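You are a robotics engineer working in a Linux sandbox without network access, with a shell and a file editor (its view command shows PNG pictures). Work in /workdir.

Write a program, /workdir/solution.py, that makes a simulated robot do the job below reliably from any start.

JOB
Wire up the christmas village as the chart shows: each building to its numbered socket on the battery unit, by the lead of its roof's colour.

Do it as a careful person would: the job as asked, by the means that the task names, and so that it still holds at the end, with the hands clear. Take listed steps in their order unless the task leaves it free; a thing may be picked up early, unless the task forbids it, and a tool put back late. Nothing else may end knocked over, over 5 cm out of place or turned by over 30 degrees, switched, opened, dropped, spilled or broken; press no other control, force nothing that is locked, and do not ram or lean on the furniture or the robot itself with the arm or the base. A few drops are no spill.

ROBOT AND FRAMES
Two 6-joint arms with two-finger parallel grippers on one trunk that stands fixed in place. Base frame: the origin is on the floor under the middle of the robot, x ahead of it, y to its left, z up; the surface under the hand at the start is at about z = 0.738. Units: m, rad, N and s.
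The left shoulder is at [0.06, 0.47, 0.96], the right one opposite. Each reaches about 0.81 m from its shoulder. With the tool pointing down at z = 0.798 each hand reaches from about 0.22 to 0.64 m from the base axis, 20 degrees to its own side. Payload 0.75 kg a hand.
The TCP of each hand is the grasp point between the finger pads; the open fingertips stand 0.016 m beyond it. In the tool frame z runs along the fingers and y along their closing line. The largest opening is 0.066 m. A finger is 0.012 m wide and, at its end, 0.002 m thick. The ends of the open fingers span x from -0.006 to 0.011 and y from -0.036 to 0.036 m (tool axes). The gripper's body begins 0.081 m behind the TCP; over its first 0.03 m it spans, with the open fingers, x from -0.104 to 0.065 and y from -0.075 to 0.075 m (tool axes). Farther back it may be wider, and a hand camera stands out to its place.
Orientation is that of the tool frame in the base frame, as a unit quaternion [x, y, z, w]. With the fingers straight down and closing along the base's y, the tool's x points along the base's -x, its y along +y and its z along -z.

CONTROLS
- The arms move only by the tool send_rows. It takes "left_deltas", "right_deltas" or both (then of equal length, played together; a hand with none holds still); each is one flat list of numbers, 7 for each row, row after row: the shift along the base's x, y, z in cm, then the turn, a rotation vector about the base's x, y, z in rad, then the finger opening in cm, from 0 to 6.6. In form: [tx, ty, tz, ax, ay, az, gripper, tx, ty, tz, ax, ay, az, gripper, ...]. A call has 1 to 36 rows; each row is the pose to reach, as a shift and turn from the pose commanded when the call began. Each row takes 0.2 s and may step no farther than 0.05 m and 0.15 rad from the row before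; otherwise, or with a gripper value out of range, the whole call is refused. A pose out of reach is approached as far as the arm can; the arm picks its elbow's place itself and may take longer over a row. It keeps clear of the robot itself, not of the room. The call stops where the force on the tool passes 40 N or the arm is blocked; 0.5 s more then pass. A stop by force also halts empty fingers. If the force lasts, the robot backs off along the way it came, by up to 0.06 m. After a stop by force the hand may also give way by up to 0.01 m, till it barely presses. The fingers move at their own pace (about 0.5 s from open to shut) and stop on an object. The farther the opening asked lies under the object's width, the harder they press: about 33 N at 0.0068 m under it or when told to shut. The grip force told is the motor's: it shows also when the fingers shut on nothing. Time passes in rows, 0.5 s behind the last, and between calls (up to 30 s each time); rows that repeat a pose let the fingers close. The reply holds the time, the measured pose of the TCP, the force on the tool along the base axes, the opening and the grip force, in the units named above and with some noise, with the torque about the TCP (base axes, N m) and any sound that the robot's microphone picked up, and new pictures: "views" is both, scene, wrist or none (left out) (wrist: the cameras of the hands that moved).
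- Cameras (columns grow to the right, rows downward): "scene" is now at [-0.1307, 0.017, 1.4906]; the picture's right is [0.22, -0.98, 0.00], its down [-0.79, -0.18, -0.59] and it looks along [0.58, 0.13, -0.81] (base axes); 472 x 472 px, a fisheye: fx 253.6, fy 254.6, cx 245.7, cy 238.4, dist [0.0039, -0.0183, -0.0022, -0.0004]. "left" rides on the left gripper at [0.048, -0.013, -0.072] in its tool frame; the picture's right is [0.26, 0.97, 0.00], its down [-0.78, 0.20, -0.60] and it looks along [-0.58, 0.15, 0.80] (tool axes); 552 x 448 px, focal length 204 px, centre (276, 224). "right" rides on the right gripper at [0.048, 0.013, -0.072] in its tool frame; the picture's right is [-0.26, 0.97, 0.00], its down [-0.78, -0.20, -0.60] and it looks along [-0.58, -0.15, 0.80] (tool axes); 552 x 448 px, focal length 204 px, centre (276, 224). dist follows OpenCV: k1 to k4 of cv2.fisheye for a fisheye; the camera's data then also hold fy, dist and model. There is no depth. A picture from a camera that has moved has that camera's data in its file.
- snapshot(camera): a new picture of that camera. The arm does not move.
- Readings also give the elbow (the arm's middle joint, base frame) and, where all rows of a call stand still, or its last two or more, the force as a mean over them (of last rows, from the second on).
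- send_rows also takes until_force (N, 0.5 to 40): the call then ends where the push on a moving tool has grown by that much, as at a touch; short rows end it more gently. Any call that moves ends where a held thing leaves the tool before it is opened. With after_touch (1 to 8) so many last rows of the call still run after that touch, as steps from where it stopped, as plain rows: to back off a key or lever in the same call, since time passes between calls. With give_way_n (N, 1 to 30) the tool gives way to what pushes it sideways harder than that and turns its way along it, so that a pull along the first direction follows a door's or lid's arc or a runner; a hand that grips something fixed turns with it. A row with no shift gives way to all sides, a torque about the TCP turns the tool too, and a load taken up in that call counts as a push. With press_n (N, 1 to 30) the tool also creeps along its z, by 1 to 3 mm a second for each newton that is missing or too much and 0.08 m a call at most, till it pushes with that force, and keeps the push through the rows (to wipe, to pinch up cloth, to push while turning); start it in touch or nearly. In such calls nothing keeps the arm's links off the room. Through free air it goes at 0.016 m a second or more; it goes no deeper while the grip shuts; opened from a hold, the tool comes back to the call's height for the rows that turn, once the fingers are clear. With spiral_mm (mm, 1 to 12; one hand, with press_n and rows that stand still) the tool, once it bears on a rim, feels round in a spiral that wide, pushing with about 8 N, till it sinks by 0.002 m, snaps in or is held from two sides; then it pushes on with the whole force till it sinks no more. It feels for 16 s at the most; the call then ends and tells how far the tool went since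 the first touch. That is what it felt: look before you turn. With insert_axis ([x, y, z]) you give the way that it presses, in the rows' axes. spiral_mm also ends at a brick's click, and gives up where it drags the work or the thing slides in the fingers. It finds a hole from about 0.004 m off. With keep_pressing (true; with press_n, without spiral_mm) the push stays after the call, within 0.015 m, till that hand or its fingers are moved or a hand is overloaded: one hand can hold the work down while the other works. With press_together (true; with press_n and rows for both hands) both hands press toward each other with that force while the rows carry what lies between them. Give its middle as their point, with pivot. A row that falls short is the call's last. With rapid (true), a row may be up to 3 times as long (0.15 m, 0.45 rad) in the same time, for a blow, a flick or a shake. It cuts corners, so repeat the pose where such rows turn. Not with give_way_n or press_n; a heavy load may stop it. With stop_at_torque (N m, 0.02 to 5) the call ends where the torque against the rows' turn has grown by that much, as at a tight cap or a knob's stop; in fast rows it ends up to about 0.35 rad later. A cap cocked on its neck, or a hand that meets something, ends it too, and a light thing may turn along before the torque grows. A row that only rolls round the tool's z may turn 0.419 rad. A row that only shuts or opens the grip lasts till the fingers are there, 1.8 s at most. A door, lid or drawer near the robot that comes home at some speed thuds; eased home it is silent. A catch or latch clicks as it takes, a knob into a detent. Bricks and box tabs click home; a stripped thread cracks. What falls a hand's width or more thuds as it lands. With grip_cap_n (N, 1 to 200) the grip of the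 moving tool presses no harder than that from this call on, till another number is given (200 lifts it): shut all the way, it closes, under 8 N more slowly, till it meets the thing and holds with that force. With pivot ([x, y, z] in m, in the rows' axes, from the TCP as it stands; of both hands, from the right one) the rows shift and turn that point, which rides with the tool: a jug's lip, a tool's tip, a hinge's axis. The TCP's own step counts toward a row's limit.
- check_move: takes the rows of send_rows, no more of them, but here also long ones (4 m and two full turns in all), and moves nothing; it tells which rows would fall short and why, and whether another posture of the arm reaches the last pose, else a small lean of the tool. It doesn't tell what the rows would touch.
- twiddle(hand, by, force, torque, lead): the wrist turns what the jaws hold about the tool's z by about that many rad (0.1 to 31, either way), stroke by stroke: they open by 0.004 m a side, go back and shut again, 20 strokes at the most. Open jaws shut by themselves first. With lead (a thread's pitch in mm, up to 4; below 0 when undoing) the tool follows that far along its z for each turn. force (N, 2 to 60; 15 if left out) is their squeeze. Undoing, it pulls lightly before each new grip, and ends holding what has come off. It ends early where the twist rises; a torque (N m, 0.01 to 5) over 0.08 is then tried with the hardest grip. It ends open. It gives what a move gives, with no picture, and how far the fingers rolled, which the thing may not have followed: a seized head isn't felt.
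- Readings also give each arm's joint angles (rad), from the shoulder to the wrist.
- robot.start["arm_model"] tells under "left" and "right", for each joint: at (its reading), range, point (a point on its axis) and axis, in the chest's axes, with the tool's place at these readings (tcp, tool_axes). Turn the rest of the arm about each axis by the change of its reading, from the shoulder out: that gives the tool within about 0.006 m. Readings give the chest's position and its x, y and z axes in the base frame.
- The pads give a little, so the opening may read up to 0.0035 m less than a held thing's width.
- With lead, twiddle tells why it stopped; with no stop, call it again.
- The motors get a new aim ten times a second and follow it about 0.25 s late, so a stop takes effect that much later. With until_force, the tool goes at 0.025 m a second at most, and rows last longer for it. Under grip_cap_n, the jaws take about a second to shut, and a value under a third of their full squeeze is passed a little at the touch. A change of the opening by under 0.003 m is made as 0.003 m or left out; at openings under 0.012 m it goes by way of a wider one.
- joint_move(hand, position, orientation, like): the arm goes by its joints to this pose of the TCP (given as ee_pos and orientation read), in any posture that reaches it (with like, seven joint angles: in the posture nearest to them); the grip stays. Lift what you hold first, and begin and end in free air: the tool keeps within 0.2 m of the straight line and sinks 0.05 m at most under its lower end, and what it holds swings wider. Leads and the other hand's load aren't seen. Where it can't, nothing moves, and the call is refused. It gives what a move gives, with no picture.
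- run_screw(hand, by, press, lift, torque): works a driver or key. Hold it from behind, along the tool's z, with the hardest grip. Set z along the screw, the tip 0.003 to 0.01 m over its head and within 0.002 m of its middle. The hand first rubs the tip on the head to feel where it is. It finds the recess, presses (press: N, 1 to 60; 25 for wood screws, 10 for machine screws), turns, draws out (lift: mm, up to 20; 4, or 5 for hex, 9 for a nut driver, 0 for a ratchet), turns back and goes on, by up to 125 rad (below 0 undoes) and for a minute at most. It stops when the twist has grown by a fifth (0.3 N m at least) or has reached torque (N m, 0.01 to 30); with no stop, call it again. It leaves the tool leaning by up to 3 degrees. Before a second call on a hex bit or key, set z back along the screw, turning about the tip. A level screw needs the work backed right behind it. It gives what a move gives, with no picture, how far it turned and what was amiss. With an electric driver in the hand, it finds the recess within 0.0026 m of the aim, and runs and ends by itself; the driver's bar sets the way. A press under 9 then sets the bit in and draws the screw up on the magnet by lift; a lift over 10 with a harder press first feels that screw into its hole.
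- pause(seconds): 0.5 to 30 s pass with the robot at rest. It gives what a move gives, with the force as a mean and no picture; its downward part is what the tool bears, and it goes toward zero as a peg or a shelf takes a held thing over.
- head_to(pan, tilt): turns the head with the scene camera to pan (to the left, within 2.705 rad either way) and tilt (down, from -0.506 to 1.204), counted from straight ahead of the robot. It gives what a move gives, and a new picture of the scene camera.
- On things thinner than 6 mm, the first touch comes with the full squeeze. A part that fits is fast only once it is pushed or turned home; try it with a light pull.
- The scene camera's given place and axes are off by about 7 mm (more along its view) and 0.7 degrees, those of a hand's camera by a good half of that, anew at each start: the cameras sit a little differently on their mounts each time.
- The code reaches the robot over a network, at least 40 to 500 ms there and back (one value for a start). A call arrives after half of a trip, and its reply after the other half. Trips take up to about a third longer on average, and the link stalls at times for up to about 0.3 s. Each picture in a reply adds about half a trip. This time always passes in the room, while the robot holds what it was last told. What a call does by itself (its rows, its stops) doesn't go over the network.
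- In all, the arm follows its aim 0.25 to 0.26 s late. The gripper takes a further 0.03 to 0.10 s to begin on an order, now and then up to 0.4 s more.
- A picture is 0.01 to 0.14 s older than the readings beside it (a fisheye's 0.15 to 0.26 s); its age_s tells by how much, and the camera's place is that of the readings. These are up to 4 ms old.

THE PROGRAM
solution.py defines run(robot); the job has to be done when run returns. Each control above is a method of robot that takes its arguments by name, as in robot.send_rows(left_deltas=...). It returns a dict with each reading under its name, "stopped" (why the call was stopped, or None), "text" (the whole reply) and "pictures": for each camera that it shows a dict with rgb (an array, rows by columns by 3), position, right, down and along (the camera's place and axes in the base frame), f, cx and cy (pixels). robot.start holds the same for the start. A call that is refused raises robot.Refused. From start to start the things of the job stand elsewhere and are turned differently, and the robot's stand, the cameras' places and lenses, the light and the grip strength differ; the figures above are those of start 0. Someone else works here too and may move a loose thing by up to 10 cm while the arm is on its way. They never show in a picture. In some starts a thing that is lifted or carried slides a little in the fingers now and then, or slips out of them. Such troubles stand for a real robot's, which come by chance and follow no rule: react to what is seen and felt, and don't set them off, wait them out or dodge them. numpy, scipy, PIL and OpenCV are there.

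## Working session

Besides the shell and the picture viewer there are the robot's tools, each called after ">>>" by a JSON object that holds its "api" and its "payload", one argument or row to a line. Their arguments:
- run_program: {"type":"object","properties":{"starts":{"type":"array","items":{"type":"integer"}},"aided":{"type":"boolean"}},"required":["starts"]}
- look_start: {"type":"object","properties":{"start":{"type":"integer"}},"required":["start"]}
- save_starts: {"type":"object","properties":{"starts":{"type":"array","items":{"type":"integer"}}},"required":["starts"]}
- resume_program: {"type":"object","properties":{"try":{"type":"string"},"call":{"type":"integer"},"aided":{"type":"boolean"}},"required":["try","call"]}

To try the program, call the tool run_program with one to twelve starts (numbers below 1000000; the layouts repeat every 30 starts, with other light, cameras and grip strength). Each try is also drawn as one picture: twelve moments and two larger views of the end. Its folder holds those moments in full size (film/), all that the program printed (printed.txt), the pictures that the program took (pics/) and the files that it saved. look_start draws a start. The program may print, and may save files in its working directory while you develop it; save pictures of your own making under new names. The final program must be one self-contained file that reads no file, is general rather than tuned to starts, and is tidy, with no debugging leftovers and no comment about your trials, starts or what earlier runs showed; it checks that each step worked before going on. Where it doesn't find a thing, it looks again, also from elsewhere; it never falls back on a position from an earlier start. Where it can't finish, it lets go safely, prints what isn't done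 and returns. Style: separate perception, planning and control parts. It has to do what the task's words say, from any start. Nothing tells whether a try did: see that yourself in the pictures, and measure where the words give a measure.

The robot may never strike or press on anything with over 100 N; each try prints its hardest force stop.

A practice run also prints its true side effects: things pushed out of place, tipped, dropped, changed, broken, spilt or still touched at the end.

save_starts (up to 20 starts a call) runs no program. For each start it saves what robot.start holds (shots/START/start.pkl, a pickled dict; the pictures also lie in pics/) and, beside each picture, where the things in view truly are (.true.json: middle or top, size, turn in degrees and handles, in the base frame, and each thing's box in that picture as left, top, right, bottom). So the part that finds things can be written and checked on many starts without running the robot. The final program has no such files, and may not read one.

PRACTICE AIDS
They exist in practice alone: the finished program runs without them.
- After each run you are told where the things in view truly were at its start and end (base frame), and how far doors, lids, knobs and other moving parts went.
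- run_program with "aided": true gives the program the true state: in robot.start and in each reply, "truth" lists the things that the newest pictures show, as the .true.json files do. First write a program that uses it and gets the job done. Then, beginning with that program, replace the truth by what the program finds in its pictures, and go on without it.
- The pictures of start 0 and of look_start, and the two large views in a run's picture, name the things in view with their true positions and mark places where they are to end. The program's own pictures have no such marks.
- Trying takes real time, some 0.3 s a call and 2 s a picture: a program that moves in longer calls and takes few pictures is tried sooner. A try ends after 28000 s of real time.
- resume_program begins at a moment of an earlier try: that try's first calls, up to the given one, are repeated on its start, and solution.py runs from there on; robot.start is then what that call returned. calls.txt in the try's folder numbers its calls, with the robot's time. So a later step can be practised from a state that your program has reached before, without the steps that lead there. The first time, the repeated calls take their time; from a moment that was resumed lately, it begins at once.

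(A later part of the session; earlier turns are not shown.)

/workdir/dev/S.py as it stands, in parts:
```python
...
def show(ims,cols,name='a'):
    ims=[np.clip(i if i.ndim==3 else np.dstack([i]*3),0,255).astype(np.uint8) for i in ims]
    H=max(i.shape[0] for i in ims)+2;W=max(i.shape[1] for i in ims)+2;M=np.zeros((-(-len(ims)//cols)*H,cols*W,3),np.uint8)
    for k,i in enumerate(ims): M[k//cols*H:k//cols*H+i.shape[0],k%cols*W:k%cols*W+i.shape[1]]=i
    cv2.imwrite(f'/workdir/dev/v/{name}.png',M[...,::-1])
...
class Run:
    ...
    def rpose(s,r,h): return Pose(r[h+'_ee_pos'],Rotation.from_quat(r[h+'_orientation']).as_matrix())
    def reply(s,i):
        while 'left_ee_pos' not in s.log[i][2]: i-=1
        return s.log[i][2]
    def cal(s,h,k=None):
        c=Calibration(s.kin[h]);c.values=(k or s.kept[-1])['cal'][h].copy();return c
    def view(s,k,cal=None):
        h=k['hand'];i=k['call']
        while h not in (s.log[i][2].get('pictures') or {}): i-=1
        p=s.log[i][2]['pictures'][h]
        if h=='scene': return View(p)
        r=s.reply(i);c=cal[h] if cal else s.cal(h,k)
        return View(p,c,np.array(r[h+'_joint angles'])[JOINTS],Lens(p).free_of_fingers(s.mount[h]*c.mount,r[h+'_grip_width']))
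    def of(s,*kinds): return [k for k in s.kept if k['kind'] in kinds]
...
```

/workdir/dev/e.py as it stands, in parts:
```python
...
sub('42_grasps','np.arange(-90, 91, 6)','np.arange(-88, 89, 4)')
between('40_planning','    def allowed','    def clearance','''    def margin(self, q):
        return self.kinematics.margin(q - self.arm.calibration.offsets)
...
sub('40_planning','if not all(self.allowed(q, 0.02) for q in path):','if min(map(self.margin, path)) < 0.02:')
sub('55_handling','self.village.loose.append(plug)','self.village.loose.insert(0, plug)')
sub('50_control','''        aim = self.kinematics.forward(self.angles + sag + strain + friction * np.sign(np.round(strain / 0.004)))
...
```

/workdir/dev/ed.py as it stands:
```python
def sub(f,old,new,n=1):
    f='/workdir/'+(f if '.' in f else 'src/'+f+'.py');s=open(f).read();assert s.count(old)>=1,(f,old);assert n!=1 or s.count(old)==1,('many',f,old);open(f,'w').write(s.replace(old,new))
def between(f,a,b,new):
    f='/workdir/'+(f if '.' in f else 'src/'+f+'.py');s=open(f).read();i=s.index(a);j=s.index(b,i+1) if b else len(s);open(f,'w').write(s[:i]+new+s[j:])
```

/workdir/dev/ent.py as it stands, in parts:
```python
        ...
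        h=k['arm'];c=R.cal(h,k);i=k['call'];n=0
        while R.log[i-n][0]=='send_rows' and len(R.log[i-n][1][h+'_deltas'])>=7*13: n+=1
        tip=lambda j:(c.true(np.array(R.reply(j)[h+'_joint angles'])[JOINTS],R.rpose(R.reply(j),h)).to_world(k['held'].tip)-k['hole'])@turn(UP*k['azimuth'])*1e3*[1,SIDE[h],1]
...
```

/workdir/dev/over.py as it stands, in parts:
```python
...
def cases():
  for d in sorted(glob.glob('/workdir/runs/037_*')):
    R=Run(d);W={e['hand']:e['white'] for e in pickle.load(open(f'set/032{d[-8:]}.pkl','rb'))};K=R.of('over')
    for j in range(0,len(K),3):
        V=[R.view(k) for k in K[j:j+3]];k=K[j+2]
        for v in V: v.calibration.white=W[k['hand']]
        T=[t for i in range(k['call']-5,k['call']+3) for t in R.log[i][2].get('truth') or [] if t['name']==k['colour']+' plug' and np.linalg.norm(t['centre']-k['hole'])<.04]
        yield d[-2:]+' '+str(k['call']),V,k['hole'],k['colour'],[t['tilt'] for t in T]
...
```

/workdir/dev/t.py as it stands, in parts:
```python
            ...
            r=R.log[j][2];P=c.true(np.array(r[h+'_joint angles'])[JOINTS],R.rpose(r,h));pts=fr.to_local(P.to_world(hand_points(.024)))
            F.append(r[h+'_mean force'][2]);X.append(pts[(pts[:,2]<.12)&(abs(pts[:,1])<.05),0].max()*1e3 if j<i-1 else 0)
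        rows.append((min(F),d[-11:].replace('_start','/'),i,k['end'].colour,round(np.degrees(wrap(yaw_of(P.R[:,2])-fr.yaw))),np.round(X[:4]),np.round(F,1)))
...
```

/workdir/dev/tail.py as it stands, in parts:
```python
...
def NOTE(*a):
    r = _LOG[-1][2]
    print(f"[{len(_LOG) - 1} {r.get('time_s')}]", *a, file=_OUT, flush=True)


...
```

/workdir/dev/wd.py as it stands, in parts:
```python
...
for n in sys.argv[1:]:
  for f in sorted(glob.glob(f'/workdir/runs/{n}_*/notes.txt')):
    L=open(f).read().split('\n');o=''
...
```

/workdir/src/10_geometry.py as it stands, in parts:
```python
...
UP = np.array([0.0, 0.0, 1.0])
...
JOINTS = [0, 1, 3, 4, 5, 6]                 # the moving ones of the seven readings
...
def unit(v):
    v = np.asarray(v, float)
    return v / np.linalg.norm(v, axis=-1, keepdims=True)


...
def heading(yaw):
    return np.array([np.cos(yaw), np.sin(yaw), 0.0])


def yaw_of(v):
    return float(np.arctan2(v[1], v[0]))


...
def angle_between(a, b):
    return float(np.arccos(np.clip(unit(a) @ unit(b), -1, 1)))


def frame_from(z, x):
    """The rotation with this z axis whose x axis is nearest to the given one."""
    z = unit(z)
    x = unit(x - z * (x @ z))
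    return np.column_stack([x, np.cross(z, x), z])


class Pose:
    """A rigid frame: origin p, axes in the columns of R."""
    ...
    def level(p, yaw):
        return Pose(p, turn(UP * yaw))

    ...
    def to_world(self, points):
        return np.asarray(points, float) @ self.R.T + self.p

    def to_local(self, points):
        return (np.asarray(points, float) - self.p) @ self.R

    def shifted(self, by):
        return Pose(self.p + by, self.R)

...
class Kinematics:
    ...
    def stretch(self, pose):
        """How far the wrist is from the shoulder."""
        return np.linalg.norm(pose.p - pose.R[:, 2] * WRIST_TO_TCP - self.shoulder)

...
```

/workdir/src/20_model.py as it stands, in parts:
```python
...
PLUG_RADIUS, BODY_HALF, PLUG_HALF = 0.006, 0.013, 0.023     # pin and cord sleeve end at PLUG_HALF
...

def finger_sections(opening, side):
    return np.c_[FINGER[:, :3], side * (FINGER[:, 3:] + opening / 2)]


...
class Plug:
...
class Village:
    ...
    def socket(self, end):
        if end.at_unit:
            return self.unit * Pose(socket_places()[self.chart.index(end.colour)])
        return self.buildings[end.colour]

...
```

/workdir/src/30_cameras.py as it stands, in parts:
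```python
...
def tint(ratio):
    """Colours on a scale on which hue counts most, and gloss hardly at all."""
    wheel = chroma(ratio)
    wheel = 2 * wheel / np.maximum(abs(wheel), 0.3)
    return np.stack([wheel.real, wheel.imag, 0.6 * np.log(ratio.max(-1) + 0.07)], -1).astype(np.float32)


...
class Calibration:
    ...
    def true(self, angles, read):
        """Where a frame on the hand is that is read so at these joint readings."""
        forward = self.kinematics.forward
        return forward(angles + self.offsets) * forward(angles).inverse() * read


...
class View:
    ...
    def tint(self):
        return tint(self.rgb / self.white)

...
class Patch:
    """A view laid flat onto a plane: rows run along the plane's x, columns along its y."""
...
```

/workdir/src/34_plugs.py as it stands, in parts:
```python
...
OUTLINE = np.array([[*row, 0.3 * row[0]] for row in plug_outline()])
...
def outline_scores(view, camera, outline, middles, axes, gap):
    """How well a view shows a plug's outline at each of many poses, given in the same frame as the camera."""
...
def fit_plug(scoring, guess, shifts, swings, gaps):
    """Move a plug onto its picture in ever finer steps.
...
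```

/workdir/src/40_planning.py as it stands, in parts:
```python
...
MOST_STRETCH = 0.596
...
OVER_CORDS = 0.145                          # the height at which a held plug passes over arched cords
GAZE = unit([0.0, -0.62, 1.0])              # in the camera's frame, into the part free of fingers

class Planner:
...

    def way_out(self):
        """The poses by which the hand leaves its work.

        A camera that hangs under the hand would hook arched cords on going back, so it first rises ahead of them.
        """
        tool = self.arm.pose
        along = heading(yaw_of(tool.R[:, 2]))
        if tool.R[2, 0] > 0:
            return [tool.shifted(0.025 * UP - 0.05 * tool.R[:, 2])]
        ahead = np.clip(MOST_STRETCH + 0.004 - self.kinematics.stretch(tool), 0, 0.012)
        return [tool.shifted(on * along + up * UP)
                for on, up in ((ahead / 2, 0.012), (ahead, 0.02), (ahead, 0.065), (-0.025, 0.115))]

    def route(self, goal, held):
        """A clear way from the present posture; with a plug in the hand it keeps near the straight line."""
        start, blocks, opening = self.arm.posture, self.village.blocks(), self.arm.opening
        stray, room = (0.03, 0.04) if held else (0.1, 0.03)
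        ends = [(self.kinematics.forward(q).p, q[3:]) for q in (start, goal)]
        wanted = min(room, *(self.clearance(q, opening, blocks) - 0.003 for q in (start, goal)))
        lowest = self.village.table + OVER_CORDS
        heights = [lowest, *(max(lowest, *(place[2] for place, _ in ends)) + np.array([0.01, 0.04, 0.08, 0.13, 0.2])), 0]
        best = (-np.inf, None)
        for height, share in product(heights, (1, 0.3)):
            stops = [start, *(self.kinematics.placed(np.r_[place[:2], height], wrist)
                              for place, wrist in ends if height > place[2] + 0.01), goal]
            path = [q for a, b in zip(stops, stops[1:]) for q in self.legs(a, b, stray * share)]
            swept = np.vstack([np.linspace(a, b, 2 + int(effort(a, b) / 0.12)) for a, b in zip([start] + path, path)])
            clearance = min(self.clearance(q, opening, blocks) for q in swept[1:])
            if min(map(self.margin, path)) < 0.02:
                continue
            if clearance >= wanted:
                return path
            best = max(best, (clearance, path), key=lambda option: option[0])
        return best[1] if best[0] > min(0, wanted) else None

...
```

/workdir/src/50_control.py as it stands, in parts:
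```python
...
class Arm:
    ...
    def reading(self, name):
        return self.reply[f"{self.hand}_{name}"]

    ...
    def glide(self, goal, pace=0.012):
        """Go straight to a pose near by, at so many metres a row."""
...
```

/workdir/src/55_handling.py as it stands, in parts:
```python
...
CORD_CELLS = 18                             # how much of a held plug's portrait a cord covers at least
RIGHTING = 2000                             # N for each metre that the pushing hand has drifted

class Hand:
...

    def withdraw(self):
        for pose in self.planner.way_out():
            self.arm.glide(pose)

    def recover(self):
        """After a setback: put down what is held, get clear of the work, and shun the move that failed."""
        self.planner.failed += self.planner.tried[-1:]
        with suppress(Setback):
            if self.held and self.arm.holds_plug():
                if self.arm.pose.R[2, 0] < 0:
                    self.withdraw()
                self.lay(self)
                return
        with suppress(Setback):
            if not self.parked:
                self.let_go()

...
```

```bash
cd /workdir/dev && cat > wd2.py <<'E'
"""geometry of each withdrawal: nearest other seated plug from the camera's back, max force"""
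from S import *
import re
out=[]
for n in sys.argv[1:]:
  for d in sorted(glob.glob(f'/workdir/runs/{n}_*')):
    R=Run(d)
    for k in R.of('seated'):
        h=k['hand'];i=k['call']
        j=i
        while not(R.log[j][0]=='send_rows' and R.log[j][1].get(h+'_deltas',[9])[-1]<.1): j-=1
        r=R.reply(j+1);c=R.cal(h,k);T=c.true(np.array(r[h+'_joint angles'])[JOINTS],R.rpose(r,h))
        F=np.array([R.log[m][2][h+'_mean force'] for m in range(j+2,i) if h+'_mean force' in R.log[m][2]])
        v=k['village'];cam=T.to_world([.06,0,-.1]);fr=Pose.level(cam,yaw_of(T.R[:,2]))
        rel=[(e.colour[0]+'BU'[e.at_unit],fr.to_local(v.socket(e).p)[:2]) for e in v.seated]
        out.append(dict(run=d[14:],call=j,end=k['end'].colour[0]+'BU'[k['end'].at_unit],az=np.degrees(fr.yaw),F=F,rel=rel,T=(T.p,T.R),cam=cam,unit=v.unit.to_local(cam),stretch=R.kin[h].stretch(T)))
pickle.dump(out,open('wd2.pkl','wb'))
E
time python wd2.py 022 024 027 032 037 && python - <<'E'
import pickle,numpy as np
np.set_printoptions(precision=1,suppress=True,linewidth=200)
O=pickle.load(open('/workdir/dev/wd2.pkl','rb'))
for old in (1,0):
    S=[o for o in O if (o['run']<'030')==old and len(o['F'])];print('old' if old else 'new',len(S))
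    for o in S:
        m=np.linalg.norm(o['F'],axis=1).max()
        if (m>4.2 if old else o['F'][:,2].min()<-3.3):
            n=min(o['rel'],key=lambda r:np.linalg.norm(r[1]),default=None)
            print(o['run'],o['call'],o['end'],round(o['az']),o['F'][np.linalg.norm(o['F'],axis=1).argmax()],np.linalg.norm(o['F'],axis=1).argmax(),'cam in unit',o['unit']*100,n and (n[0],n[1]*100),round(o['stretch'],3))
E
```

```text
old 288
022_start30 1131 gU 18 [ 1.8  5.5 -1.2] 0 cam in unit [-11.9   3.7   4.2] ('rU', array([11.5, -3.7])) 0.582
022_start30 1198 yU 7 [ 1.7 -4.  -1.2] 0 cam in unit [-12.2  -5.6   4.5] ('yU', array([12.2, -0.1])) 0.539
022_start31 257 yB -29 [ 2.8 -3.9 -1.5] 0 cam in unit [4.4 9.2 3.1] ('yB', array([12.4, -0.1])) 0.571
022_start31 747 yU -35 [ 1.5 -4.4 -1.7] 0 cam in unit [-8.8  3.   2.4] ('bU', array([ 1.2, 11.2])) 0.574
022_start33 707 yU -22 [ 1.2 -4.4 -1.5] 0 cam in unit [-12.4  -2.9   3.3] ('pU', array([11.9,  3.5])) 0.552
022_start35 455 gB 7 [ 2.9  3.  -1.6] 0 cam in unit [ 4.4 -6.7  2.6] ('gB', array([12.1,  0.1])) 0.548
022_start35 822 pU -16 [ 1.8  3.7 -1.4] 0 cam in unit [-12.5  -2.1   4.3] ('pU', array([12.5,  0. ])) 0.542
022_start35 878 yU -16 [ 1.9 -3.9 -1.2] 0 cam in unit [-12.2  -5.4   4.3] ('yU', array([12.2, -0.6])) 0.545
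022_start35 926 gU 1 [ 2.1  5.2 -1. ] 0 cam in unit [-11.8   2.3   4.6] ('rU', array([11.2, -3.8])) 0.579
024_start36 152 yB -4 [ 2.7 -3.5 -1.4] 0 cam in unit [2.2 7.8 2.8] ('yB', array([12.3, -0.3])) 0.565
024_start36 226 yU -18 [ 1.5 -3.7 -1.6] 0 cam in unit [-12.1  -4.5   4.5] ('yU', array([12.2, -0.2])) 0.539
024_start36 313 pU -16 [ 1.6  3.6 -1.9] 0 cam in unit [-12.3  -1.    4.5] ('pU', array([12.3,  0. ])) 0.54
024_start36 704 gU 6 [ 2.2  3.9 -1.6] 0 cam in unit [-11.7   2.2   4.6] ('rU', array([11.1, -3.7])) 0.561
024_start37 406 pU -9 [ 1.6  3.7 -1.5] 0 cam in unit [-11.9  -4.8   4.2] ('pU', array([12.3,  0.1])) 0.512
024_start37 696 gU -4 [ 2.5  5.3 -1.2] 0 cam in unit [-12.    2.3   5.1] ('rU', array([11.3, -3.9])) 0.579
024_start38 636 gU -8 [ 1.4  4.2 -1. ] 0 cam in unit [-12.3   5.9   4.5] ('gU', array([12.3,  0. ])) 0.556
024_start39 301 yU -84 [ 2.2 -3.4 -1.5] 0 cam in unit [-0.1  6.3  4.7] ('pU', array([8.3, 0.1])) 0.549
024_start39 691 rU -1 [ 1.2 -4.3 -1.7] 0 cam in unit [-12.4   3.6   3.3] ('rU', array([12.5, -0.1])) 0.543
024_start40 498 gB 30 [ 2.9  2.8 -1.4] 0 cam in unit [  1.  -13.9   3. ] ('oU', array([0.4, 4. ])) 0.557
024_start41 456 gU 16 [ 1.2  4.1 -1.5] 0 cam in unit [-11.5   0.8   2.7] ('rU', array([11. , -3.5])) 0.57
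024_start42 672 gU 26 [ 2.5  3.4 -1.3] 0 cam in unit [-10.6  -0.1   4.7] ('gU', array([12.2,  0.1])) 0.559
024_start42 1072 yU -10 [ 2.2 -3.7 -1.8] 0 cam in unit [-12.3  -4.6   3.6] ('yU', array([12.4, -0. ])) 0.555
024_start43 633 gB -9 [ 2.8 -3.4 -1.8] 0 cam in unit [-0.5 -0.8  2.9] ('gB', array([12.2, -0.3])) 0.56
024_start43 852 oB -4 [ 2.5  3.2 -1.7] 0 cam in unit [ -5.2 -18.9   2.7] ('oB', array([12.3,  0.2])) 0.549
024_start44 213 pU 18 [ 2.   4.  -1.2] 0 cam in unit [-12.2  -2.2   4.6] ('pU', array([12.2,  0.2])) 0.558
024_start45 336 yB 27 [ 3.1  3.  -1.7] 0 cam in unit [1.8 4.9 3.5] ('pU', array([-5.1, -4.9])) 0.568
024_start45 600 rU -28 [ 2.5 -3.8 -1.7] 0 cam in unit [-11.    6.9   4.6] ('rU', array([12.,  0.])) 0.565
024_start45 846 bU -4 [ 2.1 -3.4 -1.6] 0 cam in unit [-12.2  10.1   4.5] ('bU', array([12.2, -0.2])) 0.543
027_start32 195 pU 3 [ 2.1  4.6 -1. ] 0 cam in unit [-12.   -4.8   4.7] ('pB', array([ 27.2, -31.2])) 0.561
027_start32 357 gB -20 [ 3.3 -3.1 -1.6] 0 cam in unit [3.  1.4 2.7] ('pU', array([-2.3, -3.9])) 0.568
027_start32 403 gU 37 [ 2.4  4.  -1.7] 0 cam in unit [-8.3 -3.1  3.6] ('pU', array([ 6.5, -5.3])) 0.568
027_start47 522 yU -21 [ 1.5 -3.8 -1.6] 0 cam in unit [-11.8  -1.7   2.7] ('pU', array([11.2,  3.6])) 0.566
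027_start47 618 rU -1 [ 1.7 -4.2 -1.6] 0 cam in unit [-12.2   2.1   4.7] ('gU', array([12.3,  3.9])) 0.55
027_start48 378 gU 30 [ 1.7  4.  -1.2] 0 cam in unit [-9.9 -1.2  4.6] ('pU', array([ 7.5, -6.4])) 0.562
027_start49 588 yU -9 [ 0.9 -4.9 -1.2] 0 cam in unit [-11.9  -3.1   4.5] ('pU', array([11.4,  3.5])) 0.563
027_start50 357 gU 9 [ 2.3  3.6 -1.3] 0 cam in unit [-11.7   2.5   5. ] ('pU', array([ 9.9, -7.6])) 0.544
027_start50 400 yB -7 [ 2.5 -3.3 -1.7] 0 cam in unit [-2.1 10.6  3.2] ('gU', array([ 2.1, -4.6])) 0.552
027_start50 474 yU -29 [ 2.2 -4.3 -1.2] 0 cam in unit [-11.3  -1.8   4.9] ('pU', array([10.7,  3.8])) 0.568
027_start51 194 pU 3 [ 1.8  3.4 -1.8] 0 cam in unit [-12.   -4.9   4.5] ('pB', array([ 21.5, -34.7])) 0.519
027_start51 344 gB 10 [ 3.4  2.6 -1.5] 0 cam in unit [  3.1 -10.7   2.9] ('oU', array([-2.7,  1.7])) 0.543
027_start51 512 gU 23 [ 2.   3.5 -2. ] 0 cam in unit [-10.6  -0.9   2.4] ('pU', array([ 8.4, -6.7])) 0.542
027_start51 824 yU -10 [ 2.1 -4.  -0.6] 0 cam in unit [-12.2  -6.    7.2] ('oU', array([12.2, -4. ])) 0.563
027_start51 947 yU -20 [ 2.2  4.  -2. ] 0 cam in unit [-12.5  -4.    1.9] ('pU', array([12. ,  4.1])) 0.539
027_start52 290 gB 13 [ 3.2  3.  -1.5] 0 cam in unit [-0.4 -7.7  2.8] ('pU', array([0.6, 5.7])) 0.553
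027_start52 333 gU 21 [ 1.7  3.7 -1.8] 0 cam in unit [-12.    3.5   4.7] ('pU', array([10.7, -7.7])) 0.546
027_start52 726 yU -2 [ 2.  -4.7 -1.5] 0 cam in unit [-11.8  -3.6   7.5] ('pU', array([11.2,  4. ])) 0.57
027_start54 348 gB -45 [ 3.   3.1 -1.8] 0 cam in unit [ 3.2 -1.3  2.9] ('pU', array([-1.4, -2.9])) 0.538
027_start54 476 yB -5 [ 2.3  3.1 -1.7] 0 cam in unit [3.5 5.4 3.2] ('gU', array([-3.5, -0.1])) 0.558
027_start54 612 bB -4 [ 2.7 -3.1 -1.9] 0 cam in unit [ 5.4 21.7  2.9] ('gU', array([ -2.3, -16.5])) 0.551
027_start54 765 rU -77 [ 2.7 -3.5 -1.2] 0 cam in unit [-1.4 14.   5. ] ('bU', array([4.1, 1. ])) 0.57
027_start55 370 gB -17 [ 3.2  3.4 -2.2] 0 cam in unit [ 0.9 -5.2  2.9] ('pU', array([-1.4,  3. ])) 0.535
027_start55 664 yB -29 [ 3.  -3.6 -1.2] 0 cam in unit [ 0.4 11.5  5.9] ('pU', array([  4.6, -12.7])) 0.566
027_start57 241 gB 10 [ 2.5  3.1 -1.6] 0 cam in unit [-0.6 -7.1  2.5] ('pU', array([1.7, 4.8])) 0.535
027_start57 282 gU 17 [ 1.7  3.8 -1.3] 0 cam in unit [-11.4   1.6   4.3] ('pU', array([ 9.3, -7.4])) 0.552
027_start57 511 yU -7 [ 1.7 -4.2 -1.4] 0 cam in unit [-12.   -5.    4.5] ('pU', array([11.8,  3.8])) 0.547
027_start58 249 gB 8 [ 3.   2.9 -2. ] 0 cam in unit [ 2.1 -7.6  3. ] ('pU', array([-0.5,  5.9])) 0.535
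027_start58 828 yB -12 [ 3.2 -3.5 -1.7] 0 cam in unit [-1.2  9.6  2.4] ('pU', array([  1.9, -11.5])) 0.562
027_start58 1069 bB 7 [ 3.2 -2.3 -1.6] 0 cam in unit [-1.9 19.5  5.4] ('yB', array([  9.7, -13.8])) 0.506
027_start58 1230 rB 32 [ 3.6 -1.6 -1.7] 0 cam in unit [ 1.4 28.   2.5] ('bB', array([ 3.1, -9.2])) 0.512
027_start67 429 gU 2 [ 1.9  4.4 -1.7] 0 cam in unit [-11.3   0.8   3.4] ('pU', array([ 9.2, -7.1])) 0.559
027_start67 594 yU -23 [ 1.7 -4.4 -1.2] 0 cam in unit [-10.6  -0.    5.9] ('pU', array([10.3,  3.1])) 0.565
027_start67 774 rU 1 [ 1.4 -4.3 -1.3] 0 cam in unit [-12.1   3.1   4.3] ('gU', array([11.8,  3.7])) 0.542
new 172
032_start62 714 rB -27 [-0.4  0.1 -4.2] 2 cam in unit [-8.8 43.1  2.9] ('bB', array([ 19.4, -10.4])) 0.373
032_start77 163 pB 31 [-0.8  0.2 -3.7] 2 cam in unit [  1.2 -43.7   2.8] None 0.357
032_start77 812 rB -49 [ 1.3 -0.8 -7. ] 2 cam in unit [12.5 42.4  5.7] ('bB', array([ 19.2, -15.8])) 0.493
032_start78 642 bB 14 [ 1.9 -1.3 -4.8] 2 cam in unit [ 1.9 19.9  1.3] ('gU', array([ -6.5, -12.5])) 0.426
032_start79 201 pU 7 [-0.8 -0.1 -3.5] 2 cam in unit [-12.2  -2.9   4.6] ('pB', array([ 18.3, -33.3])) 0.442
032_start79 393 oB -11 [-0.1  0.  -5.4] 2 cam in unit [ -2.6 -18.7   5.2] ('pU', array([-1.3, 16.9])) 0.383
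032_start80 673 rB 19 [-0.8 -0.2 -3.7] 2 cam in unit [-10.2  32.7   5.6] ('bB', array([ 10.6, -15.9])) 0.378
032_start80 751 rU -7 [ 0.  -1.9 -4.9] 2 cam in unit [-12.3   2.1   4.6] ('gU', array([12.3,  3.8])) 0.539
032_start82 325 oB -9 [ 0.9  1.5 -3.5] 2 cam in unit [ -5.8 -18.6   2.6] ('pU', array([-0.1, 17.6])) 0.457
032_start82 620 bB 21 [ 2.5 -2.5 -3.8] 2 cam in unit [ 4.6 16.4  0.7] ('gU', array([-6.4, -9.3])) 0.483
032_start82 709 rB -37 [-0.3 -0.2 -4.5] 2 cam in unit [16.5 39.7  3. ] ('bB', array([ 16.1, -13.8])) 0.464
032_start85 405 gU 10 [ 2.2  3.8 -1.3] 3 cam in unit [-11.6   2.4   4.8] ('pU', array([ 9.9, -7.6])) 0.521
032_start85 536 rB 10 [ 0.1 -1.2 -3.9] 2 cam in unit [ 2.9 33.5  3. ] ('yB', array([  0.9, -27.5])) 0.499
032_start97 446 gB 1 [ 0.3  2.1 -4.5] 2 cam in unit [ 4.2 -6.5  2.6] ('oU', array([-5.2, -1.6])) 0.498
037_start77 178 pB 31 [ 1.5 -0.1 -6.7] 2 cam in unit [  1.5 -43.3   4.9] None 0.356
037_start77 857 rB -50 [ 0.8  0.1 -5.4] 2 cam in unit [12.4 42.5  4.8] ('bB', array([ 19.5, -15.5])) 0.494
037_start79 618 gU 16 [ 1.3  3.6 -0.8] 3 cam in unit [-11.7   3.3   6.4] ('pU', array([10.2, -7.8])) 0.494
037_start84 1103 rU -82 [-4.   5.1 -0.3] 1 cam in unit [-0.4 13.7  6.8] ('bU', array([3.7, 0.3])) 0.574
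real	0m9.702s
user	0m7.320s
sys	0m2.443s
```

```bash
cd /workdir/dev && cat ed.py && python - <<'E'
from ed import *
between('40_planning','    def way_out(self):','    def route(self','''    def hemmed_in(self):
        """Whether the camera hangs under the hand where the cord of a seated plug may arch."""
        tool, village = self.arm.pose, self.village
        camera = tool.to_world(CAMERA_BACK)
        return tool.R[2, 0] < 0 and any(np.hypot(*(village.socket(end).p - camera)[:2]) < ARCH for end in village.seated)

    def way_up(self):
        """The poses by which the camera rises ahead of arched cords, which it would hook on going back."""
        tool = self.arm.pose
        ahead = np.clip(MOST_STRETCH + 0.004 - self.kinematics.stretch(tool), 0, 0.012) * heading(yaw_of(tool.R[:, 2]))
        return [tool.shifted(min(up / 0.02, 1) * ahead + up * UP) for up in (0.012, 0.02, 0.032, 0.044, 0.056)]

''')
sub('40_planning','GAZE = unit','ARCH = 0.09                                 # how far from its plug such an arch may stand\nGAZE = unit')
sub('20_model','\n\ndef finger_sections','CAMERA_BACK = np.array([0.06, 0, -0.1])\n\n\ndef finger_sections')
between('55_handling','    def withdraw(self):','    def recover(self','''    def withdraw(self):
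        """Draw the fingers back from under any cord; among other cords the hand first rises, unless one tugs at it."""
        arm = self.arm
        for pose in self.planner.way_up() if self.planner.hemmed_in() else []:
            arm.glide(pose)
            if arm.reading("mean force")[2] < -TUG:
                NOTE("  TUG")
                break
        arm.glide(arm.pose.shifted(0.025 * UP - 0.05 * arm.pose.R[:, 2]))

''')
sub('55_handling','RIGHTING = 2000','TUG = 3.2                                   # N; more than friction shows while the hand rises\nRIGHTING = 2000')
E
sed -n 22,30p ../src/20_model.py; grep -n "def way_up" -B8 -A8 ../src/40_planning.py; ls ../runs | tail -8; grep -l STANDS ../runs/03[3-8]*/notes.txt; sed -n 1,140p ../src/30_cameras.py
```

```text
def sub(f,old,new,n=1):
    f='/workdir/'+(f if '.' in f else 'src/'+f+'.py');s=open(f).read();assert s.count(old)>=1,(f,old);assert n!=1 or s.count(old)==1,('many',f,old);open(f,'w').write(s.replace(old,new))
def between(f,a,b,new):
    f='/workdir/'+(f if '.' in f else 'src/'+f+'.py');s=open(f).read();i=s.index(a);j=s.index(b,i+1) if b else len(s);open(f,'w').write(s[:i]+new+s[j:])
              [[-0.070, 0.040, 0.056, -0.028, 0.028], [-0.082, 0.035, 0.067, -0.028, 0.028],
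               [-0.100, 0.035, 0.060, -0.028, 0.028]],
              [[-0.115, -0.050, 0.035, -0.035, 0.035], [-0.235, -0.055, 0.035, -0.035, 0.035]]]
CAMERA_BACK = np.array([0.06, 0, -0.1])


def finger_sections(opening, side):
    return np.c_[FINGER[:, :3], side * (FINGER[:, 3:] + opening / 2)]

49-        return self.legs(start, halfway, stray, depth - 1) + self.legs(halfway, goal, stray, depth - 1)
50-
51-    def hemmed_in(self):
52-        """Whether the camera hangs under the hand where the cord of a seated plug may arch."""
53-        tool, village = self.arm.pose, self.village
54-        camera = tool.to_world(CAMERA_BACK)
55-        return tool.R[2, 0] < 0 and any(np.hypot(*(village.socket(end).p - camera)[:2]) < ARCH for end in village.seated)
56-
57:    def way_up(self):
58-        """The poses by which the camera rises ahead of arched cords, which it would hook on going back."""
59-        tool = self.arm.pose
60-        ahead = np.clip(MOST_STRETCH + 0.004 - self.kinematics.stretch(tool), 0, 0.012) * heading(yaw_of(tool.R[:, 2]))
61-        return [tool.shifted(min(up / 0.02, 1) * ahead + up * UP) for up in (0.012, 0.02, 0.032, 0.044, 0.056)]
62-
63-    def route(self, goal, held):
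64-        """A clear way from the present posture; with a plug in the hand it keeps near the straight line."""
65-        start, blocks, opening = self.arm.posture, self.village.blocks(), self.arm.opening
033_start79
034_start79
035_start79
036_start79
037_start77
037_start79
037_start84
038_start77
../runs/036_start79/notes.txt
../runs/037_start77/notes.txt
../runs/037_start79/notes.txt
../runs/037_start84/notes.txt
# ----------------------------------------------------------------------------
# Perception: pictures and calibration
# ----------------------------------------------------------------------------

def tone(ratio):
    """Colours, given in shares of white, on a scale on which light and shade count for little."""
    level = np.log(ratio + 0.07)
    return level - 0.55 * level.mean(-1, keepdims=True)


def chroma(ratio):
    """Colours as complex numbers: the angle is the hue, the size the vividness."""
    ratio = np.asarray(ratio)
    return ratio @ np.exp(2j * np.pi / 3 * np.arange(3)) / (ratio.max(-1) + 0.07)


def hue(ratio):
    return np.angle(chroma(ratio))


def tint(ratio):
    """Colours on a scale on which hue counts most, and gloss hardly at all."""
    wheel = chroma(ratio)
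    wheel = 2 * wheel / np.maximum(abs(wheel), 0.3)
    return np.stack([wheel.real, wheel.imag, 0.6 * np.log(ratio.max(-1) + 0.07)], -1).astype(np.float32)


def colour_name(ratio):
    """The lead colour that is nearest in hue to a colour, given in shares of white."""
    return min(COLOURS, key=lambda name: abs(wrap(hue(ratio) - hue(COLOURS[name]))))


def coloured(ratio, name):
    """Which of these colours, given in shares of white, are of a lead's colour."""
    return ((abs(wrap(hue(ratio) - hue(COLOURS[name]))) < np.radians(25 if name in ("green", "purple") else 12))
            & (np.ptp(ratio, axis=-1) > 0.5 * np.ptp(COLOURS[name])))


class Calibration:
    """How far an arm's joints and its camera's mount are off from what is read."""
    SPREAD = np.array([0.03, 0.015, 0.015, 0.06, 0.06, 0.06] + [0.004] * 3 + [0.007] * 3)

    def __init__(self, kinematics):
        self.kinematics = kinematics
        self.values = np.zeros(12)
        self.white = np.full(3, 200.0)

    @property
    def offsets(self):
        return self.values[:6]

    @property
    def mount(self):
        return Pose(self.values[6:9], turn(self.values[9:]))

    def true(self, angles, read):
        """Where a frame on the hand is that is read so at these joint readings."""
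        forward = self.kinematics.forward
        return forward(angles + self.offsets) * forward(angles).inverse() * read


class Lens:
    def __init__(self, picture):
        self.size = np.array(picture["rgb"].shape[1::-1])
        self.focal = np.array([picture["f"], picture.get("fy", picture["f"])])
        self.centre = np.array([picture["cx"], picture["cy"]]) - 0.5
        self.fisheye = picture["dist"] if picture.get("model") == "fisheye" else None

    def pixels(self, local):
        if self.fisheye is None:
            return self.centre + self.focal * local[..., :2] / np.maximum(local[..., 2:], 1e-3)
        off = np.maximum(np.linalg.norm(local[..., :2], axis=-1, keepdims=True), 1e-9)
        angle = np.arctan2(off, local[..., 2:])
        bent = angle * np.polyval([*self.fisheye[::-1], 1], angle**2)
        return self.centre + self.focal * local[..., :2] * bent / off

    def free_of_fingers(self, mount, opening, margin=0.002):
        """A mask of the pixels that the fingers leave free."""
        mask = np.ones(self.size[::-1], np.uint8)
        for side in (1, -1):
            sections = finger_sections(opening, side) + margin * np.array([1, -1, 1, -side, side])
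            for k in range(len(sections) - 1):
                local = mount.to_local(outline_points(sections[k:k + 2], 0.01))
                pixels = self.pixels(local[local[:, 2] > 0.003])
                cv2.fillConvexPoly(mask, cv2.convexHull(pixels.astype(np.int32)), 0)
        return mask


def camera_pose(picture):
    axes = np.column_stack([picture["right"], picture["down"], picture["along"]])
    return Pose(picture["position"], Rotation.from_matrix(axes).as_matrix())


class View:
    """A picture and where it was taken from; a hand's view follows that hand's calibration."""

    def __init__(self, picture, calibration=None, angles=None, free=None):
        self.picture, self.rgb = picture, picture["rgb"].astype(np.float32)
        self.lens = Lens(picture)
        self.read = camera_pose(picture)
        self.calibration, self.angles = calibration, angles
        self.free = np.ones(self.rgb.shape[:2], np.uint8) if free is None else free

    @property
    def camera(self):
        if self.calibration is None:
            return self.read
        return self.calibration.true(self.angles, self.read) * self.calibration.mount

    @property
    def white(self):
        return self.calibration.white

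    @cached_property
    def tint(self):
        return tint(self.rgb / self.white)

    @cached_property
    def vividness(self):
        return abs(chroma(self.rgb / self.white)).astype(np.float32)

    def shows(self, points):
        columns, rows = np.moveaxis(np.clip(self.pixels(points) + 1.5, 0, self.lens.size + 1).astype(int), -1, 0)
        return np.pad(self.free, 1)[rows, columns] > 0

    def pixels(self, points):
        return self.lens.pixels(self.camera.to_local(points))


def sample(image, pixels, border=cv2.BORDER_REPLICATE):
    """The image's values at a two-dimensional array of pixels."""
    return cv2.remap(image, np.clip(pixels, -9, 9999).astype(np.float32), None, cv2.INTER_LINEAR, borderMode=border)


class Patch:
    """A view laid flat onto a plane: rows run along the plane's x, columns along its y."""

    def __init__(self, view, plane, half_x, half_y, cell):
        self.plane, self.cell = plane, cell
        self.middle = np.round(np.array([half_x, half_y]) / cell).astype(int)
```

```bash
cd /workdir/dev && python - <<'E'
from ed import *
sub('55_handling','if self.planner.hemmed_in() else []','if self.held or self.planner.hemmed_in() else []')
E
grep -E "STANDS|SHOULDER|righted|HOME" ../runs/036_start79/notes.txt; cat ../runs/038_start77/notes.txt | tail -8
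cat > over2.py <<'E'
from over import *
def cases2():
    yield from cases()
    R=Run('036_start79');W={e['hand']:e['white'] for e in pickle.load(open(f'set/032_start79.pkl','rb'))};K=R.of('over')
    for j in range(0,len(K),3):
        V=[R.view(k) for k in K[j:j+3]];k=K[j+2]
        for v in V: v.calibration.white=W[k['hand']]
        yield 'jam'+str(j),V,k['hole'],k['colour'],[t['tilt'] for i in range(k['call']-5,k['call']+3) for t in R.log[i][2].get('truth') or [] if t['name']==k['colour']+' plug' and np.linalg.norm(t['centre']-k['hole'])<.04]
def rim(x,y,r=PLUG_RADIUS): return x,y,np.sqrt(r**2-y**2),np.sign(x),0
def outl(sh=(.0049,.0052,.0055),n=2,ext=.012):
    half=([(x,PLUG_RADIUS,0,0,1) for x in np.linspace(-ext,ext,12)]+[(x,.0042+.15*(x+BODY_HALF),0,0,1) for x in np.linspace(-.0215,-.0155,5)]+[rim(BODY_HALF,y) for y in np.linspace(.0005,.0048,5)]+[rim(-BODY_HALF,y) for y in sh]*n)
    return np.array([[*r,.3*r[0]] for r in np.vstack([half,np.multiply(half,[1,-1,1,1,-1])])])
def est(views,hole,colour,O=OUTLINE,w=0,wl=0):
    def scoring(middles,axes,gap):
        mouth=middles+axes*((hole[2]-middles[:,2])/axes[:,2])[:,None]-hole
        return np.mean([outline_scores(v,v.camera,O,middles,axes,gap) for v in views],0)-w*(mouth**2).sum(1)/.002**2-wl*(axes[:,:2]**2).sum(1)/.2**2
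    axes=unit([[x,y,-1] for x,y in product((-.15,0,.15),repeat=2)])
    return max((fit_plug(scoring,Plug(colour,hole-.018*a,a),.005*np.eye(3),.12*np.eye(3)[:2],np.linspace(.002,.0007,6)) for a in axes),key=lambda p:p.score)
if __name__=='__main__':
    C=list(cases2());print(' '.join(f'{T[-1] if T else -1:3.0f}' for *_,T in C))
    for name,kw in dict(base={},w=dict(w=.05),w2=dict(w=.2),sh=dict(O=outl()),shw=dict(O=outl(),w=.05)).items():
        P=[(est(V,h,c,**kw),Pose.level(h,yaw_of(h-V[0].camera.p))) for n,V,h,c,T in C];print(name)
        print(' '.join(f'{-np.degrees(p.axis@f.R)[0]:3.0f}' for p,f in P));print(' '.join(f'{f.to_local(p.middle+.018*p.axis)[0]*1e3:3.0f}' for p,f in P));print(' '.join(f'{f.to_local(p.middle)[2]*1e3:3.0f}' for p,f in P))
E
time python over2.py
```

```text
[22 592.3]   HOME False 32 [-1.9  0.4 -9.6] [(16, -7.0, 1.0, 15.0)]
[29 None]   STANDS [-1.9 -0.3 16.1] [6.7 1.7] 0.61 []
[33 605.1]   SHOULDER 0.0061 [(7, -4.0, -1.0, 16.0)]
[35 607.9]   righted 0.0061 [(3, -2.0, 0.0, 16.0)]
[42 616.2]   HOME True 20 [-1.2 -0.2 -4.2] [(4, -3.0, 0.0, 12.0)]
[4 328.9]   glide [ 5.1  3.1 12. ] [-2.1 -0.3 -2.9] [-0.74, -0.12, -3.65] 
[6 330.5]   glide [ 7.3  3.4 10.9] [-3.  -0.3 -4.7] [-1.37, -0.4, -4.11] 
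[8 332.0]   glide [ 3.   0.3 19.6] [-2.6  0.3 -4. ] [-0.53, -0.36, -5.03] 
[10 333.5]   glide [ 2.6 -0.3 18.8] [-2.2  0.4 -3.8] [1.21, 0.57, -5.58] 
[12 335.0]   glide [ 2.2 -0.4 19.1] [-1.3 -0.6 -3.7] [0.57, 0.12, -5.0] 
[13 None] real 33 cpu 0
  3   0   3   2   1   3   0   1   2   4   5   2   3   1   0   1   3   1   1   1   1   3   3   1   1   1   6   3   1   2   1   1   1   1   1   1   2   6   6   7   1  12   9  10   7   7   1   1   1   0   1   0   9
base
 10  11  -2  -1  10   8  -0  12   2   2   0   7   0  -3   3  12  -3  -1   5  10   9  10   7  -0   2   7  -4  -1   8   7   8  -3  10  -4  -5  12  13   5   8  12  12   0  10  -3   9 -10   0   7   1   7   1   3  -6
  1   0   2  -1   1   0   1   1   1   1   1   1   1   2   3   3   4  -1  -1   1   2   1  -2  -1  -0  -0   1   1   2   1   1   3   0  -1   0  -0  -1  -1  -1  -2   0   2  -1   2   0  -1  -1   0  -1   2   1   2   0
 14  16  14  19  16  13  18  16  16  16  18  16  17  16  16  15  12  19  18  15  15  12  12  18  17  17  15  13  17  17  16  18  14  18  18  17  16  18  17  17  15  14  14  14  14  19  18  16  14  15  15  15  16
w
 12  12   9  -0  11  10   1  13   3   6  12  14   2  13  14  14   9  -1  -2  13  15  12   6  -2   2   6  -1   0  12  10  15  12  13  -0  -3  10  12   2   5   3  12  10  12   7  10 -11  -4   9   1  12   4  -1  -7
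 -0  -0  -0  -0   0  -1   0   0   0   0  -0  -0   0  -0  -0   0   0  -0   0  -0  -0  -0  -1  -0  -0  -0   0  -0   0  -0  -0   0  -1  -0  -0   0  -0  -0  -1  -0  -0  -0  -1  -0  -1  -1  -0  -0  -0  -0   0  -0   0
 14  16  14  19  17  13  18  16  17  16  17  15  17  15  16  16  13  19  18  15  15  13  11  18  17  17  15  13  17  16  16  17  14  17  18  17  16  17  17  17  16  13  13  14  15  19  18  16  14  16  15  18  16
w2
 11  13   9  -0  11   9  -1  14   7   8  12  14   1  12  12  13  10  -2  -1   9  12  12  -0  -3   2   4  -5  -2  10   9  14  13  13  -1  -2   9  11  -3   1   4  14   7  10   9  10 -10   1  10   1  13   5  -1  -7
 -0  -0  -1  -0  -0  -1   0  -0  -0  -0  -0  -0   0  -0  -0  -0  -0  -0   0  -0  -0  -1  -0  -0  -0  -0   0   0   0  -0  -0  -0  -1  -0  -0  -0  -0  -0  -0  -0  -0  -0  -1  -1  -1  -0  -0  -0  -0  -0  -0   0   0
 15  16  14  19  17  13  18  16  16  16  17  15  17  15  17  16  13  19  18  16  16  13  12  18  17  18  16  13  18  17  16  17  14  17  18  17  17  18  17  17  16  14  14  14  15  18  18  16  14  16  15  18  16
sh
  4  11  -4  -1  10  12  -0  12  -0  -0  -1   2  -1  -1  -2   9  -4  -0   3  -1   7  -4  -4  -1   3   5  -3  -1   1  -2   8  -4  12   3  -5  14  13  -4  -2  -5  -3  -9  -4  -8  -5  -9  -5   8  -2  -1   2   5  -6
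  2  -0   2  -0   1  -1   1   1   2   2   2   2   2   2   4   4   4  -1  -1   3   2   4  -1  -1  -1  -1   1   1   4   2   1   3   0  -2   0  -1  -1  -0   1   0   3   3   2   3   2  -1   0   0  -0   2   1   1   0
 14  16  14  19  16  13  18  16  16  16  18  16  17  15  16  14  12  19  18  15  15  13  13  18  18  18  15  13  17  17  16  18  14  18  18  17  17  18  17  17  16  14  14  15  15  18  18  16  14  16  15  15  16
shw
 11  11  -5  -1  10  12  -2  14   0   0  12  14   2  -0  11  14  -3  -2  -2  10  14  12  -3  -2  -0   5  -2   0   9   4  10  13  14  -1  -3  10  12  -3  -2  -3  10  11  11   2  11 -10  -4   5  -3  12   5  -5  -7
 -0  -0   1  -0   0  -1   0  -0   1   1  -0  -1   0   1   0   0   2  -0   0   0  -0  -0  -0  -0  -0  -0   0   0   0   0  -0  -0  -1  -0  -0  -0  -0   0   0   0  -0  -1  -1   0  -1  -1  -0   0  -0  -0  -0   0   0
 14  16  15  19  17  13  18  16  17  16  17  16  17  16  16  16  14  19  18  16  15  13  12  18  18  17  15  13  18  17  17  17  14  18  18  17  16  18  17  17  16  13  14  14  15  18  18  16  14  16  15  19  16
real	1m40.802s
user	1m40.417s
sys	0m0.492s
```

```bash
cd /workdir/dev && cat > over3.py <<'E'
from over2 import *
C=[c for c in cases2() if c[4] and c[4][-1]<=1];ims=[];acc=[[],[],[]]
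for n,V,hole,col,T in C:
    sc=lambda m,a,g:np.mean([outline_scores(v,v.camera,outl(n=0,ext=.009),m,a,g) for v in V],0)
    p=fit_plug(sc,Plug(col,hole+.017*UP,-UP),.005*np.eye(3),np.zeros((0,3)),np.linspace(.002,.0007,6))
    for i,v in enumerate(V):
        f=np.cross(p.axis,np.cross(v.camera.p-p.middle,p.axis));P=Patch(v,Pose(p.middle,frame_from(f,p.axis)),.03,.012,.00015)
        t=tint(P.rgb/v.white);acc[i].append(np.linalg.norm(t-np.median(t[150:250,60:100],(0,1)),axis=-1)<.6)
        if len(ims)<6: ims.append(P.rgb)
    print(np.round([np.degrees(angle_between(v.camera.p-p.middle,UP)) for v in V]),np.round([np.linalg.norm(v.camera.p-p.middle)*1e3 for v in V]),end='')
for a in acc:
    im=np.dstack([np.mean(a,0)*255]*3)
    for x,y in [(x,s*y) for x,y in OUTLINE[:,:2] for s in(1,)]: cv2.circle(im,(int(80+y/.00015),int(200+x/.00015)),1,(255,0,0),-1)
    ims.append(im)
show(ims,9)
E
python over3.py
```

```text
[70. 60. 53.] [ 98. 106. 115.][71. 60. 53.] [ 99. 105. 115.][70. 61. 53.] [ 98. 105. 115.][79. 68. 61.] [ 99. 103. 110.][69. 59. 52.] [ 99. 107. 118.][70. 61. 53.] [100. 108. 117.][70. 60. 54.] [101. 109. 117.][70. 61. 53.] [ 97. 104. 113.][75. 66. 57.] [ 95. 100. 110.][69. 60. 52.] [ 98. 106. 116.][70. 61. 53.] [101. 108. 118.][71. 62. 55.] [ 99. 105. 114.][72. 62. 53.] [100. 106. 117.][72. 62. 55.] [101. 108. 116.][72. 63. 55.] [105. 111. 120.][71. 63. 55.] [103. 109. 118.][72. 63. 56.] [101. 108. 118.][75. 67. 58.] [100. 106. 114.][71. 61. 54.] [ 99. 106. 115.][71. 62. 54.] [ 99. 107. 116.][73. 62. 55.] [ 99. 106. 115.][72. 62. 54.] [102. 108. 117.][76. 68. 58.] [ 98. 102. 112.][69. 60. 54.] [ 97. 105. 114.][68. 60. 52.] [ 96. 105. 114.][68. 60. 53.] [101. 110. 120.][68. 58. 51.] [100. 108. 118.][71. 62. 52.] [ 96. 103. 114.]
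```

View /workdir/dev/v/a.png

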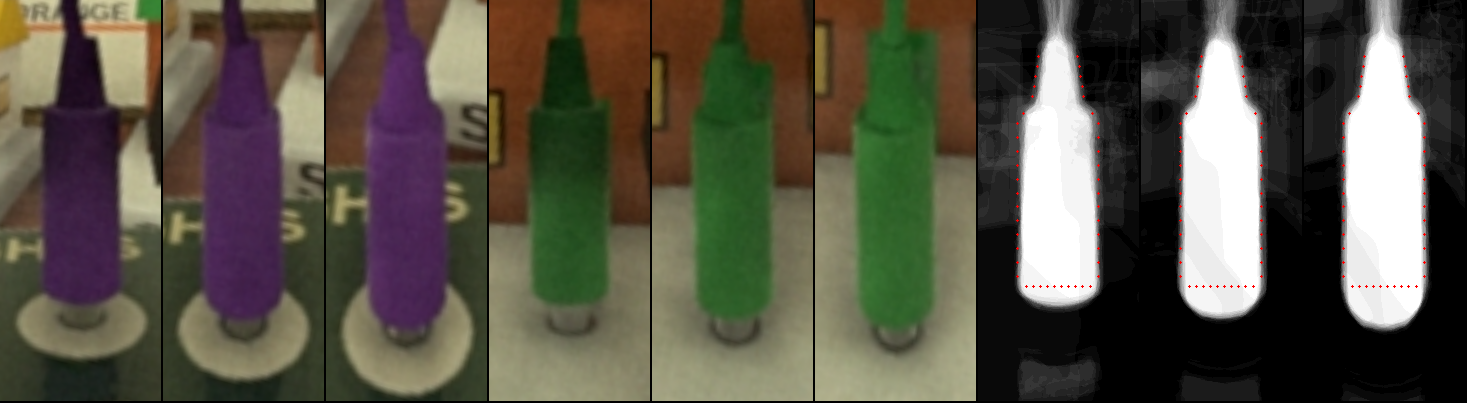

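```bash
cd /workdir/dev && cat > over4.py <<'E'
from over2 import *
def outl(sh=(.0044,.0048,.0052),n=2,ns=6,r=.006,s0=.0036,core=None,bot=5):
    half=([(x,r,0,0,1) for x in np.linspace(-.0115,.0115,ns)]+[(x,s0+.14*(x+BODY_HALF),0,0,1) for x in np.linspace(-.0215,-.0155,5)]+[rim(BODY_HALF,y) for y in np.linspace(.0005,.0048,bot)]+[rim(-BODY_HALF,y) for y in sh]*n)
    return np.array([[*q,q[0]-.003*q[3] if core is None else core*q[0]] for q in np.vstack([half,np.multiply(half,[1,-1,1,1,-1])])])
def est(views,hole,colour,O,g=.0008,w=0):
    def scoring(middles,axes,gap):
        mouth=middles+axes*((hole[2]-middles[:,2])/axes[:,2])[:,None]-hole
        return np.mean([outline_scores(v,v.camera,O,middles,axes,gap) for v in views],0)-w*(mouth**2).sum(1)/.002**2
    axes=unit([[x,y,-1] for x,y in ((0,0),(.15,0),(-.15,0),(0,.15),(0,-.15))])
    return max((fit_plug(scoring,Plug(colour,hole-.018*a,a),.005*np.eye(3),.12*np.eye(3)[:2],np.linspace(.002,g,6)) for a in axes),key=lambda p:p.score)
if __name__=='__main__':
    C=list(cases2());print(' '*6,''.join(f'{T[-1] if T else -1:3.0f}' for *_,T in C))
    for name,kw in eval(sys.argv[1]).items():
        sel=kw.pop('sel',slice(3));P=[(est(V[sel],h,c,**kw),Pose.level(h,yaw_of(h-V[0].camera.p))) for n,V,h,c,T in C]
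        e=np.array([np.degrees(angle_between(p.axis,-UP))-c[4][-1] for (p,f),c in zip(P,C)])
        print(f'{name:6}',''.join(f'{-np.degrees(p.axis@f.R)[0]:3.0f}' for p,f in P),'|',np.sqrt(np.mean(e**2)).round(1),np.round(min(p.score for p,f in P),2))
E
time python over4.py "dict(a=dict(O=outl()),r57=dict(O=outl(r=.0057)),n4=dict(O=outl(n=4)),core=dict(O=outl(core=.3)),g=dict(O=outl(),g=.0011),v12=dict(O=outl(),sel=slice(1,3)),v01=dict(O=outl(),sel=slice(2)))"
```

```text
         3  0  3  2  1  3  0  1  2  4  5  2  3  1  0  1  3  1  1  1  1  3  3  1  1  1  6  3  1  2  1  1  1  1  1  1  2  6  6  7  1 12  9 10  7  7  1  1  1  0  1  0  9
a       -2 -1 -6  3  5  9  0 10  1  2  7  1 -4 -2 -3 -2 -4  3 -0 -6 -3 -4 -5 -1  1 -0 -4 -2 -0 -2  1 -7  5 -5 -3  7 -5 -7 -6 -6 -8-12-11 -6-11 -6 -7  7  1 -4  4  2 -7 | 3.2 0.45
r57     -2 -1 -6  3  5-11  1 10 -1 -1  8  1  0 -2 -3 -2 -4  3 -0 -6 -3-10 -8 -6  3 -0 -7 -2 -0 -1  1 -7  5 -6 -4  7 -4 -6 -4 -4 -9-12-11 -6-11 -7 -7  7  0 -4  4  5 -7 | 3.7 0.45
n4      -4 -1 -8  4 -2 -2  0  9 -1 -1  7  0 -4 -2 -4 -2 -5  2  1 -6 -4 -5-10 -0  2  0 -3 -3 -2 -2  2 -7  3 -2 -4  0 -5 -8 -7 -6 -9 -9-11-10-11 -9 -7  0  1 -4  4  1 -7 | 3.0 0.46
core    -3  2 -6  1  9 10 -0  9 -1  1  7  1 -3 -1 -2 -1 -5  1  0 -2 -2 -4 -5 -0  3 -0 -7 -2 -1 -2  1 -7  5 -5 -4  6 -3 -6 -4 -6 -7-12-10 -6-10 -6  1  1 -7 -4  0 -7 -7 | 3.1 0.32
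g        1 -1 -4  2  3-12  3  9  2  0  7  1 -5 -1 -1 -2 -6  3 -0 -7 -3 -4-10 -6  1 -1 -4 -3  0 -2  1 -7  6 -6  1  6 -2 -7 -6 -5 -8-13-11 -6-12 -7 -8  1  0 -4 -0  2 -7 | 3.4 0.5
v12      2  3 -1 -4  6 -3 -4  9  5  6  7  2 -5 -3 -0  4 -4 10 -3 -2 -0 -3 -4 -1  3  1 -7 -8  7  1  7 -4  0  6  0  9  4 -5 -3 -4 -3-13-10 -4-11 -6  1  2 -8 -3 -1 -2 -6 | 3.3 0.55
v01      4  7 -3 12  8  0  8  9 -6 -2  5  4 -5  5 -4 -2 -5 -5  2  1 -2  8 -3  8  1  8 -2  2  2 10  4  2  6 -8 -6  6  0  3  3 -0  3-10 -4 -0 -4 -8 -3  6 -7 -0 11 -3 -7 | 4.6 0.37
real	1m8.925s
user	1m8.053s
sys	0m0.945s
```

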